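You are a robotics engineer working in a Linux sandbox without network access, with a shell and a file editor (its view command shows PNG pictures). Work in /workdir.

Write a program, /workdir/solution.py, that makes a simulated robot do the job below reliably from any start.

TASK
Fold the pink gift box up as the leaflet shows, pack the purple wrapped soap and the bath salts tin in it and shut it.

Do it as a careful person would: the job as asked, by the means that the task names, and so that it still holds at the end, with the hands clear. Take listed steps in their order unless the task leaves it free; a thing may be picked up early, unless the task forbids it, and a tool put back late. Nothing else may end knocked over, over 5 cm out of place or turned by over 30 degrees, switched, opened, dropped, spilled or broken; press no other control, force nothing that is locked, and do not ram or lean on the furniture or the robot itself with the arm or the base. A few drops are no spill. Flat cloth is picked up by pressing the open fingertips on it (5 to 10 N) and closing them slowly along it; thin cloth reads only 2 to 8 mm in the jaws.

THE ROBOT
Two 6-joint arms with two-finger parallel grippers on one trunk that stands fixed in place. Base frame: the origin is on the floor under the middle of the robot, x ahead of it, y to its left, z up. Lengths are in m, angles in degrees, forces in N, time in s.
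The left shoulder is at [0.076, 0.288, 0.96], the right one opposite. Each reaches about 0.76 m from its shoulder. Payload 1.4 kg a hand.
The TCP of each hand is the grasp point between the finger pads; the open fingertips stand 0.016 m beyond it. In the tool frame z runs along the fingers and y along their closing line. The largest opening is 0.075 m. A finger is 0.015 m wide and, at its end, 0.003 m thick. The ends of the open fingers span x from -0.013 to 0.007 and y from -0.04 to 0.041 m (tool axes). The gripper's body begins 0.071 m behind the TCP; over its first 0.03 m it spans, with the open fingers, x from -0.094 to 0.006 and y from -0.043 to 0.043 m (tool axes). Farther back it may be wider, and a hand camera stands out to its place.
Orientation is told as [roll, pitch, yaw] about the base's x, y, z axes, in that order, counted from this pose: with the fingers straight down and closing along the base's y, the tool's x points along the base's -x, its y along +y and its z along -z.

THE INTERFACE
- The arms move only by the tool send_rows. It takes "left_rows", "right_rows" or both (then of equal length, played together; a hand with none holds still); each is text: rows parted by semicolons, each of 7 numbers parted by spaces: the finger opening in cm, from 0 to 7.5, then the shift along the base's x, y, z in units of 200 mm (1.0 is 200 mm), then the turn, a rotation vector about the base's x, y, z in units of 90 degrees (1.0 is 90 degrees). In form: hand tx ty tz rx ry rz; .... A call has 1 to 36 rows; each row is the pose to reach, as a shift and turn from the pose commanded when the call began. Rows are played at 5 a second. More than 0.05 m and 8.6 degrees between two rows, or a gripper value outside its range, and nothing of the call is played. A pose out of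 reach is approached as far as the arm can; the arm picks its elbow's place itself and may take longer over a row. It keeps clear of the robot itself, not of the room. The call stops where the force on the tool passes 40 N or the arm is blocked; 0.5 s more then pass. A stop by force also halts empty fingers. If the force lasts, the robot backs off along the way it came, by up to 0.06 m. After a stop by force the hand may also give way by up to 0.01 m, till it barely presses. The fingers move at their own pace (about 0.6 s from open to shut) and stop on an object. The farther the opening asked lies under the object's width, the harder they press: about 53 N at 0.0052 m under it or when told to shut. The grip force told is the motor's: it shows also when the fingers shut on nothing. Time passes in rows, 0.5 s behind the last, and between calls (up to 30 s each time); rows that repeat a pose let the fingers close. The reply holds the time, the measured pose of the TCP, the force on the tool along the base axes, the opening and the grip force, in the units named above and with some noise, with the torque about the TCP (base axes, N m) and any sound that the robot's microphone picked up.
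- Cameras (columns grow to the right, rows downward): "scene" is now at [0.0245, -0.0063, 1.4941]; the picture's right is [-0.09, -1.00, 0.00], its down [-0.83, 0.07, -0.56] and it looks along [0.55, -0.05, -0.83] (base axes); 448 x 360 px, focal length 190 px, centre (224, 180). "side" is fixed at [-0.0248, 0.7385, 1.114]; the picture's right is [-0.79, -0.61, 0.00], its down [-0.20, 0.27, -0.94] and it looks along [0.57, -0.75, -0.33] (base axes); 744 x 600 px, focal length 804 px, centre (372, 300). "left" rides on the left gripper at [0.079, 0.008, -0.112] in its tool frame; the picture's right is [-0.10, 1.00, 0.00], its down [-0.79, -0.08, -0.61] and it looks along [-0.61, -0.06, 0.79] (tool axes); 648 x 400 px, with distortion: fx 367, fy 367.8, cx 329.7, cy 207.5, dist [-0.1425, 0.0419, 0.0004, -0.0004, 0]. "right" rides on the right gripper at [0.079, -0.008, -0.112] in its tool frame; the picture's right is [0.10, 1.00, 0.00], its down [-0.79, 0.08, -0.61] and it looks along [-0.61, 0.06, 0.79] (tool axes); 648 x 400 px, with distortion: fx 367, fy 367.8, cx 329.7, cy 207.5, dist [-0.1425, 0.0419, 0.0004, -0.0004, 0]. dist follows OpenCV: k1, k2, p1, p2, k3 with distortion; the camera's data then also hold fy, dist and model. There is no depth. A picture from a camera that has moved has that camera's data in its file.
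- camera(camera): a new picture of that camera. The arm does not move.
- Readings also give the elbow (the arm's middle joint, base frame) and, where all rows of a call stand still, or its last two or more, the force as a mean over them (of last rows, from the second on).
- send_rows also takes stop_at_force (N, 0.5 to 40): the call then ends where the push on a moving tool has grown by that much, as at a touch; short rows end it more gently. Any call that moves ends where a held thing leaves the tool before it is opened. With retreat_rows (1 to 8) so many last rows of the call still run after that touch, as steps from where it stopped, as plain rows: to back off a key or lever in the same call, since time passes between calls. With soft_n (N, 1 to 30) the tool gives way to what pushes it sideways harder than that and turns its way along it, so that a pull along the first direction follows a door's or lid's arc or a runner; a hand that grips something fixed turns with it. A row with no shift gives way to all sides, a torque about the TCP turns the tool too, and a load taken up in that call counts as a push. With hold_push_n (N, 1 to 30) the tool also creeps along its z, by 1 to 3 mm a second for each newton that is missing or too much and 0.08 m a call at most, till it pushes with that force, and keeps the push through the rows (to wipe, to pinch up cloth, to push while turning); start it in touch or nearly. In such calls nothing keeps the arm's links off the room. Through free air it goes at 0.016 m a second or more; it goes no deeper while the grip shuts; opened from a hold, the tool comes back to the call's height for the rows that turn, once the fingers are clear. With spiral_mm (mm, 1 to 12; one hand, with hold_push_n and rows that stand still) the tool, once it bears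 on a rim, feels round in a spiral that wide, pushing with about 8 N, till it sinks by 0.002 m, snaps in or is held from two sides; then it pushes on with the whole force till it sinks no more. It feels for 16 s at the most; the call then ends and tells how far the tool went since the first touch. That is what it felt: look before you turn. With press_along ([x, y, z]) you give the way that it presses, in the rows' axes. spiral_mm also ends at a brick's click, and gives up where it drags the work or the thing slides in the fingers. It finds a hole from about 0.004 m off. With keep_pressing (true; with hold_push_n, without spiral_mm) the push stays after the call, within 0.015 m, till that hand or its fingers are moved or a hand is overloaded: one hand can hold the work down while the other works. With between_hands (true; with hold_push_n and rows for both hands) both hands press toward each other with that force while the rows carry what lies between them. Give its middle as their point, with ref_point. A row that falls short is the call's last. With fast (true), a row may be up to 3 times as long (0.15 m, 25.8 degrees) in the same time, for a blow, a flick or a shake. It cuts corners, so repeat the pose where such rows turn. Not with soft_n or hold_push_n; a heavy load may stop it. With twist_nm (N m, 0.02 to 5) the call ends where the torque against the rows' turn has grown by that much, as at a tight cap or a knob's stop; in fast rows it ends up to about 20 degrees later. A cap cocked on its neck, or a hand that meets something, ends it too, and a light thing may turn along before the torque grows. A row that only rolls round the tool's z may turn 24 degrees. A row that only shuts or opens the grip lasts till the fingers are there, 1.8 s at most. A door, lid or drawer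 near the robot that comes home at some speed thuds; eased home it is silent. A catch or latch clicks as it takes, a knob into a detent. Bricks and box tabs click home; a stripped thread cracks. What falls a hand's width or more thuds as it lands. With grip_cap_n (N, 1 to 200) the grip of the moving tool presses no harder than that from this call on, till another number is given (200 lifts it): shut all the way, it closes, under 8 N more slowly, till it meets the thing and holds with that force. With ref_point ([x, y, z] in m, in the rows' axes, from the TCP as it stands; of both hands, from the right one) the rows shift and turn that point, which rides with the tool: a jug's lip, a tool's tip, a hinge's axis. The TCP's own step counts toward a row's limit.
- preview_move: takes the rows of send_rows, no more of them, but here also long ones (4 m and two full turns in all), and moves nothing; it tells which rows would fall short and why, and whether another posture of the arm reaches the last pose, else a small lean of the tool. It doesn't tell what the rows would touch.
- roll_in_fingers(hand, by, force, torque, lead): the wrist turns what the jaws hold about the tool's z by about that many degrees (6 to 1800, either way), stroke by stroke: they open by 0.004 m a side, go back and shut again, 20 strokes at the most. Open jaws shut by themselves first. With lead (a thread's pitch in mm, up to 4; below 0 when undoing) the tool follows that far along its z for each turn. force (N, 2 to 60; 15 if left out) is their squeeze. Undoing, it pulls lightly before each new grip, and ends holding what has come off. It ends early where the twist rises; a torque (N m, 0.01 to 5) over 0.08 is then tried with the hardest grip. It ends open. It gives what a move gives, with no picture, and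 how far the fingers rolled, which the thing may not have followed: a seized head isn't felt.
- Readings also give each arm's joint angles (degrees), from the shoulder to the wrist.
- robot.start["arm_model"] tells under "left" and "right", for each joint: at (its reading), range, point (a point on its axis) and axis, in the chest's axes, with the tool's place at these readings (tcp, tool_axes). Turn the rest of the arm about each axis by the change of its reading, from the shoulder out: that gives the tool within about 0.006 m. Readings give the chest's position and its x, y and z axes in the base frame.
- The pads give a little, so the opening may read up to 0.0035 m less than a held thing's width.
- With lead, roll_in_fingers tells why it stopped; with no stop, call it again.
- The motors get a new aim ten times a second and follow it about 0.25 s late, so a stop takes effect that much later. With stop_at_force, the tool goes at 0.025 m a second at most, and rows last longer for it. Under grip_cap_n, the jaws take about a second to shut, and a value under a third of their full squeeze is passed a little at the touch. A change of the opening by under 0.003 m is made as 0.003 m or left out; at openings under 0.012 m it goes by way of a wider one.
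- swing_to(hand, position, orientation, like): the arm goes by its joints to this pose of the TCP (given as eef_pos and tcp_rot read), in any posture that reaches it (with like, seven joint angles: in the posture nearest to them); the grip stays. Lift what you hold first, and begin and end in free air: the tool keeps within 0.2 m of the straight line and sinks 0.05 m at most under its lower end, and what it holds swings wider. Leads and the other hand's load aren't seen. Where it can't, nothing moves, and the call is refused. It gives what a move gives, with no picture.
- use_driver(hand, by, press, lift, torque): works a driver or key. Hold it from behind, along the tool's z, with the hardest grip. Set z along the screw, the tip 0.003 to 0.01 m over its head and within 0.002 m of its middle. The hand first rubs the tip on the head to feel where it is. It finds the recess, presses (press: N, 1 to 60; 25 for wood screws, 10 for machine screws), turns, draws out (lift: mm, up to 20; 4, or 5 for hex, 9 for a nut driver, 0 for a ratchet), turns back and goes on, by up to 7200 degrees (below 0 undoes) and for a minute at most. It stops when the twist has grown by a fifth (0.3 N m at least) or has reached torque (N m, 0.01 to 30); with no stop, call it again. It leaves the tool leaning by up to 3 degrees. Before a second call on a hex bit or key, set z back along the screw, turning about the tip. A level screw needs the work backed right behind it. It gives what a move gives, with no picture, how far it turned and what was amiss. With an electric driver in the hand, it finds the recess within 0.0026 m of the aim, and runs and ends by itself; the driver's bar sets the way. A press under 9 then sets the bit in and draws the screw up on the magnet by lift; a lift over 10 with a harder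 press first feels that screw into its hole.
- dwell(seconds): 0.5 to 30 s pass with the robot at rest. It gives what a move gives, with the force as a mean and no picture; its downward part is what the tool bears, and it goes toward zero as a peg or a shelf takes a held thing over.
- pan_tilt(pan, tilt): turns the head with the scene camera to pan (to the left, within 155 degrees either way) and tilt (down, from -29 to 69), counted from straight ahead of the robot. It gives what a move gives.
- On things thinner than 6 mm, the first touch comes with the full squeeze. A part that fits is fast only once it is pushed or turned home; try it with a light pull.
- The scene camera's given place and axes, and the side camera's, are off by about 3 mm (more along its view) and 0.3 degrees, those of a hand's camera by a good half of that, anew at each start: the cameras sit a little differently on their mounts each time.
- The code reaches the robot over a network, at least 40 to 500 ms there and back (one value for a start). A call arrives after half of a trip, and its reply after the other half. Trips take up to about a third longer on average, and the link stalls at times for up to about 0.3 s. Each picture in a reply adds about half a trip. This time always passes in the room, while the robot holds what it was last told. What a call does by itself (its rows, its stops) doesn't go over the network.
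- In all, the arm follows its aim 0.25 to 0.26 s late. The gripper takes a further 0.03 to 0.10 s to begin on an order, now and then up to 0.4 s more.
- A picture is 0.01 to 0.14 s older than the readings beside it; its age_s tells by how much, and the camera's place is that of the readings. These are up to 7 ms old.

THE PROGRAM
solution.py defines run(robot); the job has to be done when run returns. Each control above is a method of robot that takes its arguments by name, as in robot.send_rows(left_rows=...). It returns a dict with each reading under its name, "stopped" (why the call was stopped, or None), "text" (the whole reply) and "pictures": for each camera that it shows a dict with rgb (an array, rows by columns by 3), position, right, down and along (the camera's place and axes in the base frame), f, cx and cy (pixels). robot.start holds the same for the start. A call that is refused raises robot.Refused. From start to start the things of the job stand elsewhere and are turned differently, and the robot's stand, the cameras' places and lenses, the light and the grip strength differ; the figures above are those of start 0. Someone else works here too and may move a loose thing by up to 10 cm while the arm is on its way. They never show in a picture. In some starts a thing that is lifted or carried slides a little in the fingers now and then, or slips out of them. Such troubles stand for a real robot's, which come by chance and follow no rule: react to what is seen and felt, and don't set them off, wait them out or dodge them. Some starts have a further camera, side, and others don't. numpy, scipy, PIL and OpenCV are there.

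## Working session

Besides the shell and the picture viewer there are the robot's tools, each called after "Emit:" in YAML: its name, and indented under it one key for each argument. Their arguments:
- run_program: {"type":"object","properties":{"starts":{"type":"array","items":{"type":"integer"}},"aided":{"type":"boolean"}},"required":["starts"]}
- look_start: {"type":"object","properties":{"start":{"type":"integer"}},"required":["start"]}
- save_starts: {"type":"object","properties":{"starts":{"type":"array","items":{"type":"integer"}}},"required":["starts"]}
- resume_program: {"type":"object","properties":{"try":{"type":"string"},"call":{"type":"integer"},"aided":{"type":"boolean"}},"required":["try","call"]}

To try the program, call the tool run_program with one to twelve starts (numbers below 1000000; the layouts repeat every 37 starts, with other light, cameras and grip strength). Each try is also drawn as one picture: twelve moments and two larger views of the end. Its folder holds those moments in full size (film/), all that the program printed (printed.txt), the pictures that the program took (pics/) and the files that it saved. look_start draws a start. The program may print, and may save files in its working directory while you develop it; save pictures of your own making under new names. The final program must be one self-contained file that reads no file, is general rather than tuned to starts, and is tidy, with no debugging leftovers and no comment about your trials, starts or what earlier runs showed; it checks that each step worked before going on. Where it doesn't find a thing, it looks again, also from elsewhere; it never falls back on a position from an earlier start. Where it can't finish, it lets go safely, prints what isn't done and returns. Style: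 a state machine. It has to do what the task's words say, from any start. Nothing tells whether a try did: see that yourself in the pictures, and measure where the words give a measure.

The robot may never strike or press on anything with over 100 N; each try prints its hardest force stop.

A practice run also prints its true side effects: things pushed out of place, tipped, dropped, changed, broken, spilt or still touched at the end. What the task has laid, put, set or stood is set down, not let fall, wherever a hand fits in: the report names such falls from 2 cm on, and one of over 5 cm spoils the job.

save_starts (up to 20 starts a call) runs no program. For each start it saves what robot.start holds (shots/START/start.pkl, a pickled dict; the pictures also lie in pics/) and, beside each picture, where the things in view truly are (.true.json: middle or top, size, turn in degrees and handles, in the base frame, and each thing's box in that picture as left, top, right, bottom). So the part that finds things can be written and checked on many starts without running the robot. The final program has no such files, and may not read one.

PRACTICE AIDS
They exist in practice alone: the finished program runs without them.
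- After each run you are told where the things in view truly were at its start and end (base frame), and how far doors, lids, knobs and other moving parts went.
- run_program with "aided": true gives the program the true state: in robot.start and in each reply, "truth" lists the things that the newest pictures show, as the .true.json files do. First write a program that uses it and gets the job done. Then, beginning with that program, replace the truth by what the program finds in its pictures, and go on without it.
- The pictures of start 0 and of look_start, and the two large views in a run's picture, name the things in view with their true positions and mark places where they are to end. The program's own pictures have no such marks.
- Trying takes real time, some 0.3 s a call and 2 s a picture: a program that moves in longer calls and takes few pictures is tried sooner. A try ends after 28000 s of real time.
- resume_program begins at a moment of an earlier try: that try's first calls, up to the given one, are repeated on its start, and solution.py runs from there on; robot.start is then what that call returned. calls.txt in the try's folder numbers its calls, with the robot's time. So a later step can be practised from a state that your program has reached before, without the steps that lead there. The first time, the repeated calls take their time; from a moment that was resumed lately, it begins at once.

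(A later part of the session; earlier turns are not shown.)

```bash
cd /workdir; cat src/15_arm.py | sed -n 1,134p
```

```text
# ---------------------------------------------------------------- the arms' shape

TIP = np.array([0, 0, 0.016])
# Along a finger: z, least x, greatest x and thickness, in the tool frame.
FINGER = np.array([(-71, -94, 8, 29), (-65, -90, 8, 27), (-52, -60, 8, 23), (-40, -38, 8, 19), (-30, -28, 7.5, 16),
                   (-20, -20, 7, 13), (-10, -15, 6.5, 10), (0, -11, 6, 7), (8, -8, 5.5, 5), (16, -5, 5, 3)]) * MM
TRUNK = Block(np.eye(4), (-0.2, -0.15, 0.3), (0.125, 0.15, 1.5))
SHELF = Block(np.eye(4), (-0.12, -0.42, 0.79), (0.168, 0.42, 0.86))
# The joints trail their command by friction (radians), and give way to a load (N m per radian).
LAG = np.radians([0.25, 0.8, 0.5, 0.5, 0.45, 0.38])
STIFFNESS = np.array([80, 80, 80, 10, 10, 10.0])
# An arm counts as blocked if its tool stays much farther than this behind its command.
MOST_LEAD = 0.08


@functools.lru_cache(64)
def hand_parts(opening):
    """Points on the two fingers, the gripper's body, its motor and its camera, in the tool frame."""
    finger = np.array([(x, y, z) for z, x0, x1, thick in FINGER[1:]
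                       for x in np.linspace(x0, x1, 2 + int((x1 - x0) / 0.022))
                       for y in (opening / 2, min(opening / 2 + thick, 0.05))])
    body = [(x, y, z) for x in (-94, -69, -44, -19, 6) for y in (-44, -22, 0, 22, 44) for z in (-71, -92)]
    motor = [(-44 + 30 * d.real, 30 * d.imag, z) for d in way(np.arange(8) * 45) for z in (-120, -150, -175, -197)]
    camera = [(82 + x, y, -122 + z) for x, z in ((-20, 0), (20, 0), (0, 20), (0, -20)) for y in (-22, 22)]
    camera += [(x, 0, -126) for x in (0, 20, 40)]
    return finger, finger * [1, -1, 1], np.array(body) * MM, np.array(motor) * MM, np.array(camera) * MM


def hand_distance(points, opening):
    """Roughly how far points in the tool frame lie outside the hand."""
    x, y, z = points[..., 0], np.abs(points[..., 1]), points[..., 2]
    x0, x1, thick = (np.interp(z, FINGER[:, 0], column) for column in FINGER.T[1:])
    fingers = [(x0 - x) * np.interp(z, (-0.05, -0.02), (0.5, 0.9)), x - x1, opening / 2 - y,
               y - np.minimum(opening / 2 + thick, 0.05), z - 0.016, -0.075 - z]
    body = [np.abs(x + 0.044) - 0.05, y - 0.044, np.abs(z + 0.083) - 0.012]
    motor = [np.hypot(x + 0.044, y) - 0.03, np.abs(z + 0.145) - 0.052]
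    camera = [np.abs(x - 0.082) - 0.02, y - 0.022, np.abs(z + 0.122) - 0.02]
    return functools.reduce(np.minimum, [functools.reduce(np.maximum, part) for part in (fingers, body, motor, camera)])


class Chain:
    """Kinematics of one arm."""

    def __init__(self, model, chest):
        self.used = [i for i, (low, high) in enumerate(model['range']) if high > low]
        self.zero = np.radians(model['at'])[self.used]
        self.low, self.high = np.radians(model['range'])[self.used].T
        self.point = np.array(model['point'])[self.used] + chest
        self.axis = np.array([unit(model['axis'][i]) for i in self.used])
        self.tool = frame(square(model['tool_axes']), np.add(model['tcp'], chest))

    def adjusted(self, offsets, moved):
        """The chain with offsets on its joints' readings, and moved as a whole."""
        chain = copy.copy(self)
        chain.zero, chain.tool = self.zero - offsets, moved @ self.tool
        chain.point, chain.axis = apply(moved, self.point), self.axis @ moved[:3, :3].T
        return chain

    def links(self, joints):
        """For many postures, how each link has moved from where the model has it."""
        T, links = np.eye(4), []
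        for point, axis, angle in zip(self.point, self.axis, (np.atleast_2d(joints) - self.zero).T[..., None, None]):
            K, M = np.cross(np.eye(3), axis), np.tile(np.eye(4), (len(angle), 1, 1))
            M[:, :3, :3] += np.sin(angle) * K + (1 - np.cos(angle)) * (K @ K)
            M[:, :3, 3] = point - M[:, :3, :3] @ point
            T = T @ M
            links.append(T)
        return links

    def poses(self, joints):
        return self.links(joints)[-1] @ self.tool

    def yields(self, joints, force, contact):
        """For many postures, how far the joints and the TCP must be sent on to push with a point of the tool."""
        links = np.stack(self.links(joints), 1)
        axes = np.einsum('nkij,kj->nki', links[..., :3, :3], self.axis)
        points = np.einsum('nkij,kj->nki', links[..., :3, :3], self.point) + links[..., :3, 3]
        tool = links[:, -1] @ self.tool
        leads = np.cross(axes, apply(tool, [contact]) - points) @ force / STIFFNESS
        return leads, np.linalg.norm(np.einsum('nk,nki->ni', leads, np.cross(axes, tool[:, None, :3, 3] - points)), axis=1)

    def wrist(self):
        return self.point[5] + self.axis[5] * ((self.point[4] - self.point[5]) @ self.axis[5])

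    def solve(self, poses):
        """Joint angles for many poses, and how far (m) each is out of reach."""
        def signed(a, b, axis):
            return np.arctan2(np.sum(np.cross(a, b) * axis, -1), np.sum(a * b, -1))

        sign, (_, side0, _, _, fifth0, sixth0) = np.sign(self.axis[0, 2]), self.axis
        up = self.axis[0] * sign
        out0 = np.cross(side0, up)
        p = (np.r_[self.point[1:4], [self.wrist()]] - self.point[0]) @ (out0 + 1j * up)
        M = np.asarray(poses) @ inv(self.tool)
        R = M[:, :3, :3]
        wrist, sixth = R @ self.wrist() + M[:, :3, 3] - self.point[0], R @ sixth0
        pan = np.arctan2(wrist @ side0, wrist @ out0)[:, None]
        out, side = np.cos(pan) * out0 + np.sin(pan) * side0, np.cos(pan) * side0 - np.sin(pan) * out0
        fifth = np.cross(side, sixth) * np.sign(np.cross(side0, sixth0) @ fifth0)
        fifth /= np.linalg.norm(fifth, axis=1)[:, None] + 1e-12
        pitch = (np.sum(fifth * out, 1) + 1j * fifth @ up) / (fifth0 @ (out0 + 1j * up))
        span = np.sum(wrist * out, 1) + 1j * wrist @ up - (p[3] - p[2]) * pitch - p[0]
        a, b, c = abs(p[1] - p[0]), abs(p[2] - p[1]), abs(span)
        elbow = span / c * a * np.exp(1j * np.arccos(np.clip((a * a + c * c - b * b) / (2 * a * c), -1, 1)))
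        upper, fore = elbow / (p[1] - p[0]), (span - elbow) / (p[2] - p[1])
        joints = self.zero + np.c_[pan * sign, -np.angle(upper), -np.angle(fore / upper), -np.angle(pitch / fore),
                                   signed(np.cross(fifth, side), sixth, fifth)
                                   - signed(np.cross(fifth0, side0), sixth0, fifth0), signed(fifth, R @ fifth0, sixth)]
        middle = (self.low + self.high) / 2
        return (joints - middle + np.pi) % (2 * np.pi) - np.pi + middle, np.maximum(c - a - b, 0)

    def ease(self, poses):
        """Joint angles for many poses, and how far they are from their limits: 1 is ample, below 0 is too near."""
        joints, short = self.solve(poses)
        low = np.degrees(joints - self.low) - [0, 0, 20, 0, 15, 0]
        high = np.degrees(self.high - joints) - [0, 0, 15, 0, 15, 0]
        return joints, np.minimum(low, high).min(1) / 10 - 100 * short

    def way_out(self, pose, distance):
        """Where the tool can back off to from a pose, as straight as the joints allow. Each finger stays in its plane."""
        options = choices(slant=np.radians((0, 20, -20, 40, -40)), lean=np.radians((0, 12, -12, 24, -24)))
        poses = np.array([pose @ shift(distance * (np.tan(o.slant) * EX - EZ)) @ about(TIP, o.lean * EY) for o in options])
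        return poses[np.argmax(np.minimum(self.ease(poses)[1], 0.3) - [0.3 * (abs(o.slant) + abs(o.lean)) for o in options])]

    def body(self, joints, opening):
        """Points of the hand, then centres of spheres along the wrist and the forearm; with their radii."""
        links, hand, wrist = self.links(joints), np.vstack(hand_parts(opening)), self.wrist()
        out = unit(self.point[4] - wrist)
        points = np.concatenate([apply(links[5] @ self.tool, hand),
                                 apply(links[3], [wrist + out * 0.035, wrist + out * 0.06]),
                                 apply(links[2], np.linspace(self.point[2], self.point[3], 6))], 1)
        return points, np.r_[np.zeros(len(hand)), 0.033, 0.033, [0.038] * 5, 0.045]
```

```bash
cd /workdir; grep -n "WORK shut" runs/105_start23/out.txt runs/105_start2/out.txt runs/105_start30/out.txt | cut -c1-200; awk '/WORK shut/{n++} n==1' runs/105_start23/out.txt | cut -c1-130 | sed 's/^\[[0-9]* t[0-9]* c[0-9]*\] *//' | head -60; echo; awk '/WORK shut/{n++} n==1' runs/105_start30/out.txt | cut -c1-130 | sed 's/^\[[0-9]* t[0-9]* c[0-9]*\] *//' | head -50
```

```text
runs/105_start23/out.txt:694:[672 t2191 c218] == WORK shut the lid right cost=0.23 | left flip=-1 tilt=-15 y=0 cost=0.13
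runs/105_start23/out.txt:755:[717 t2313 c226] == WORK shut the lid right cost=0.23 | left flip=-1 tilt=0 y=0 cost=0.03
runs/105_start23/out.txt:815:[759 t2428 c234] == WORK shut the lid right cost=0.18 | left flip=-1 tilt=0 y=0 cost=0.00
runs/105_start23/out.txt:826:[770 t2480 c249] == WORK shut the lid right cost=0.17 | left flip=-1 tilt=0 y=0 cost=0.00
runs/105_start23/out.txt:834:[777 t2504 c250] == WORK shut the lid right cost=0.18 | left flip=-1 tilt=0 y=0 cost=0.00
runs/105_start23/out.txt:852:[801 t2601 c258] == WORK shut the lid right cost=0.18 | left flip=-1 tilt=0 y=0 cost=0.00
runs/105_start23/out.txt:918:[853 t2781 c287] == WORK shut the lid right cost=0.18 | left flip=-1 tilt=0 y=0 cost=0.00
runs/105_start23/out.txt:928:[865 t2834 c295] == WORK shut the lid right cost=0.18 | left flip=-1 tilt=0 y=0 cost=0.00
runs/105_start23/out.txt:985:[901 t2904 c297] == WORK shut the lid right cost=0.19 | left flip=-1 tilt=0 y=0 cost=0.00
runs/105_start2/out.txt:660:[893 t2759 c394] == WORK shut the lid left cost=0.14 | right flip=1 tilt=0 y=0 cost=0.03
runs/105_start2/out.txt:702:[922 t2819 c396] == WORK shut the lid left cost=0.14 | right flip=1 tilt=0 y=0 cost=0.02
runs/105_start2/out.txt:742:[952 t2879 c400] == WORK shut the lid left cost=0.14 | right flip=1 tilt=0 y=0 cost=0.02
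runs/105_start2/out.txt:779:[978 t2934 c402] == WORK shut the lid left cost=0.14 | right flip=1 tilt=0 y=0 cost=0.02
runs/105_start30/out.txt:543:[539 t1783 c172] == WORK shut the lid left cost=0.14 | right flip=1 tilt=0 y=0 cost=0.03
== WORK shut the lid right cost=0.23 | left flip=-1 tilt=-15 y=0 cost=0.13
glance n 43/46 share 0.93 score 1633 missed [] view [ 2.6 -1.7  1.1 -0.  -0.6 -0.2] box -1,1
glance n 25/34 share 0.74 score 1117 missed [] view [ 0.8  0.   0.1 -0.  -0.2  0.2] box 0,0
do:264 r miss -2,2,4 w0  F 4,1,-2 
do:266 l miss 0,-1,0 w75  F 1,1,-1 
do:268 l miss 2,-6,6 w75 p 0,0,-2 F -4,2,2 bw=90 lid=68 rbe=90 lbe=90
do:269 r miss -1,1,2 w0  F 5,2,-1 
serv:609 r miss 1,1,3 w0 p 0,0,0 F -4,-2,1 439,99,721
serv:609 l miss 1,-4,3 w75 p 0,-1,-2 F -2,0,2 
serv:609 r miss 1,1,3 w0 p 0,0,1 F -4,-2,-1 439,98,721 lid=67
serv:609 l miss 1,-2,2 w75 p 0,-1,-1 F -1,1,1 
serv:609 r miss 1,0,1 w0 p 0,0,2 F -2,-1,-1 440,96,721 y=32.0 lid=65
serv:609 l miss 0,0,1 w75 p 1,-1,0 F -2,2,0 
serv:609 r miss 0,-2,-1 w0 p 0,1,1 F 1,-1,1 bw=89 lid=66 flap=48
serv:609 l miss -1,3,0 w75 p 1,-2,0 F -2,0,0 
serv:609 r miss 0,-2,-1 w0 p 0,1,0 F -2,-2,1 
serv:609 l miss -2,3,0 w75 p 1,-1,0 F 2,0,-1 
serv:609 r miss 0,-2,-1 w0 p 0,1,0 F -4,-1,1 lid=67
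serv:609 l miss -2,3,0 w75 p 1,-1,0 F 0,-1,0 
serv:609 r miss 0,-2,1 w0 p -1,1,-1 F 3,0,1 439,96,721 bw=85 lid=73 flap=51 rbe=89
serv:609 l miss -3,4,0 w75 p 1,-2,0 F -1,0,0 
serv:609 r miss 0,-2,1 w0 p -1,1,-1 F 2,-1,1 
serv:609 l miss -3,4,0 w75 p 1,-1,0 F 0,0,0 
serv:609 r miss 0,-2,1 w0 p -1,1,0 F -2,-2,2 
serv:609 l miss -2,3,0 w75 p 0,-1,0 F -1,-1,0 
serv:609 r miss 1,-2,-2 w0 p -2,2,0 F 4,-2,3 436,100,721 flap=54
serv:609 l miss -1,4,0 w75 p 1,-1,1 F -4,1,0 
serv:609 r miss 1,-2,0 w0 p -1,2,-1 F 0,-3,2 lid=74 flap=57 lbe=89
serv:609 l miss -1,2,0 w75 p 1,-1,0 F -3,0,1 
serv:609 r miss -1,2,-1 w0 p -2,3,0 F 8,-2,1 436,101,721 bw=86 lid=75 flap=65 lw=98
serv:609 l miss -1,3,0 w75 p 1,-2,0 F 1,2,0 
serv:609 r miss 0,1,0 w0 p -2,3,-1 F 6,-2,1 435,101,721 flap=66
serv:609 l miss 0,2,0 w75 p 1,-2,0 F -1,2,0 
serv:609 r miss -3,3,-6 w0 p -3,4,1 F 7,-3,1 435,103,721 y=33.0 bw=85 lid=74 flap=67
serv:609 l miss 0,1,0 w75 p 1,-2,0 F 0,3,0 
serv:609 r miss -2,3,-4 w0 p -3,4,-1 F 10,-2,1 434,103,721 flap=71
serv:609 l miss 1,1,0 w75 p 1,-2,0 F -3,2,1 
serv:609 r miss 0,2,-2 w0 p -3,4,-2 F -1,-7,2 433,105,721 y=32.0 bw=86 lid=75
serv:609 l miss 2,0,0 w75 p 1,-1,1 F -4,2,1 
serv:609 r miss 5,3,2 w0 p -3,4,-2 F -2,-6,3 428,108,721 y=30.0 bw=87 lid=84 flap=59 rw=97 lbe=90
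serv:609 l miss 4,-5,-1 w75 p 1,-1,1 F -4,3,2 
serv:609 r miss 5,2,1 w0 p -3,5,-1 F 3,-5,4 flap=58
serv:609 l miss 4,-5,-1 w75 p 2,-2,0 F -5,5,2 
serv:609 r miss 4,3,2 w0 p -2,5,-1 F -4,-7,3 
serv:609 l miss 4,-5,-1 w75 p 2,-3,0 F -5,5,1 
do:277 l miss 2,-6,2 w75 p 2,-3,-3 F -6,5,3 428,109,721 lid=86 flap=48
do:285 r miss 1,0,0 w0  F -7,-3,2 bw=90 lid=85 flap=43 rbe=90
do:285 l miss 2,-5,5 w75 p 1,-1,-3 F -1,1,3 
do:286 l miss 0,-2,-5 w75 p 1,-1,-2 F -4,3,6 430,105,721 lid=86 flap=36 rbe=91
sink:252 l miss 0,-2,-4 w75 p 1,-1,-4 F -3,3,6 flap=35
sink:252 l miss 0,-3,-3 w75 p 1,-1,-4 F -2,2,7 flap=34
sink:252 l miss 1,-3,-3 w75 p 1,-1,-6 F -4,3,8 flap=31
sink:252 l miss 0,-3,-3 w75 p 1,-1,-6 F -1,4,9 flap=30
sink:252 l miss 0,-3,-3 w75 p 1,-1,-8 F -2,2,9 flap=28
sink:252 l miss 1,-3,-2 w75 p 1,-1,-8 F -3,2,10 flap=27
sink:252 l miss 1,-3,-2 w75 p 1,-1,-10 F -2,2,11 flap=25
do:289 l miss 0,1,0 w75  F -1,-2,-1 430,104,721 y=29.0 lid=82 flap=36
explain 1 n 82/105 share 0.78 score 3640 missed [] | 425,99,722 yaw 29.2 fw=89 wt=86 iw=93 bw=38 lid=68 flap=39
explain 2 n 194/230 share 0.84 score 6627 missed [] | 426,99,722 yaw 28.9 fw=89 wt=86 iw=93 bw=49 lid=51 flap=3
SEEN  426,99,721 yaw 28.9 fw=90 wt=86 iw=93 bw=49 lid=51 flap=36 rs=89 rfe=90 rbe=76 rw=99 ls=89 lfe=90 lbe=88 lw

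== WORK shut the lid left cost=0.14 | right flip=1 tilt=0 y=0 cost=0.03
glance n 13/15 share 0.87 score 1638 missed [] view [ 0.7  0.7  0.6  0.1 -0.2  0.1] box 0,0
glance n 17/29 share 0.59 score 1170 missed ['bw'] view [-0.8  0.3  0.2  0.1 -0.2  0.2] box 0,0
glance n 18/31 share 0.58 score 1153 missed ['bw'] view [-2.3 -0.1 -0.2  0.  -0.7  0.4] box 0,0
do:264 l miss -1,-1,1 w0  F 0,2,2 385,125,721 fw=90
do:266 r miss 1,0,1 w75  F -2,-2,1 
do:268 r miss 1,4,5 w75 p 0,0,-2 F -2,-3,2 bw=90 lid=65
do:269 l miss 0,0,0 w0  F 3,1,-1 fw=89
serv:609 l miss 2,0,3 w0 p 0,-1,-1 F 1,1,2 385,126,721 flap=53
serv:609 r miss 2,3,4 w75 p 0,1,-2 F -2,-3,1 
serv:609 l miss 3,2,2 w0 p 0,-1,0 F -1,1,2 bw=89 lid=66 flap=55
serv:609 r miss -2,-2,1 w75 p 0,1,0 F -2,-2,1 
serv:609 l miss 2,2,2 w0 p 0,0,0 F -2,1,1 
serv:609 r miss -2,-2,1 w75 p 0,1,0 F 0,-1,0 
serv:609 l miss -1,2,-2 w0 p 0,-1,0 F 1,2,2 bw=86 lid=69 flap=58
serv:609 r miss -2,-5,0 w75 p 0,2,0 F -1,-1,0 
serv:609 l miss 0,3,-1 w0 p 0,-1,0 F -1,1,2 lid=70 flap=59
serv:609 r miss -1,-5,0 w75 p 0,1,0 F 0,-1,0 
serv:609 l miss 0,2,1 w0 p 0,-1,-1 F -2,1,2 lid=71 flap=60
serv:609 r miss -1,-4,-1 w75 p 0,1,0 F 3,1,0 
serv:609 l miss -1,1,-1 w0 p 0,-2,-1 F 2,3,2 385,125,721 bw=85 lid=72 flap=70 rbe=89 lbe=89
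serv:609 r miss -1,-4,0 w75 p 0,1,0 F -1,-2,1 
serv:609 l miss -1,1,1 w0 p 0,-2,-1 F 0,1,2 flap=71
serv:609 r miss 0,-3,0 w75 p 0,1,0 F -1,-1,1 
serv:609 l miss -1,1,1 w0 p 0,-2,-1 F 1,1,1 
serv:609 r miss 0,-3,0 w75 p 0,0,0 F -1,0,0 
serv:609 l miss 0,1,0 w0 p -1,-3,0 F 1,5,2 384,123,721 flap=85
serv:609 r miss 1,-2,1 w75 p 0,2,0 F 0,-1,1 
serv:609 l miss -1,1,0 w0 p -1,-4,1 F 2,5,1 flap=103
serv:609 r miss 1,-2,1 w75 p 0,2,0 F -2,-3,2 
serv:609 l miss 1,4,-4 w0 p -1,-4,1 F 1,2,2 384,122,721 bw=86 lid=75 flap=107
serv:609 r miss 2,0,-2 w75 p 0,2,0 F -5,-6,3 
serv:609 l miss 2,3,-1 w0 p -1,-3,0 F 3,2,0 
serv:609 r miss 1,0,-2 w75 p 1,2,0 F -4,-6,1 
serv:609 l miss 3,3,1 w0 p -1,-3,0 F -3,2,1 
serv:609 r miss 1,0,-2 w75 p 1,2,-1 F -3,-6,2 
do:277 r miss 1,1,0 w75 p 1,2,-3 F -3,-4,3 384,121,721 lid=81 flap=103 rw=99
sink:252 r miss 2,3,4 w75 p 1,2,-4 F -1,-2,2 383,119,721 bw=87 lid=85 flap=92
do:285 l miss 1,1,1 w0  F -3,0,0 383,118,721 lid=86
do:285 r miss 2,3,7 w75 p 0,1,-4 F -1,-2,4 
do:286 r miss 2,2,4 w75 p 0,1,-2 F -2,-3,1 bw=88 lid=93 flap=87 rbe=90 lbe=90
do:289 r miss 1,-1,0 w75  F 1,1,-2 383,119,721 lid=94 flap=86 ls=90
explain 1 n 92/98 share 0.94 score 1635 missed [] | 386,118,721 yaw 165.2 fw=89 wt=86 iw=93 bw=87 lid=94 flap=5
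explain 2 n 210/239 share 0.88 score 4962 missed [] | 386,117,721 yaw 165.0 fw=89 wt=86 iw=93 bw=88 lid=94 flap
explain 3 n 339/383 share 0.89 score 8781 missed [] | 385,118,720 yaw 165.3 fw=89 wt=86 iw=93 bw=89 lid=93 flap
SEEN  385,118,721 yaw 165.3 fw=90 wt=86 iw=93 bw=89 lid=93 flap=73 rs=89 rfe=90 rbe=90 rw=99 ls=89 lfe=90 lbe=90 
TRUE  383,119,721 yaw 165.0 tilt 0 fw=89 wt=91 iw=88 bw=88 lid=94 flap=86 rs=90 rfe=90 rbe=90 rw=99 ls=90 lfe=90 
== finish
explain 1 n 88/118 share 0.75 score 2186 missed [] | 384,118,722 yaw 165.3 fw=89 wt=86 iw=93 bw=89 lid=92 flap=
SEEN  384,118,721 yaw 165.3 fw=90 wt=86 iw=93 bw=89 lid=92 flap=73 rs=89 rfe=90 rbe=90 rw=99 ls=89 lfe=90 lbe=90 
```

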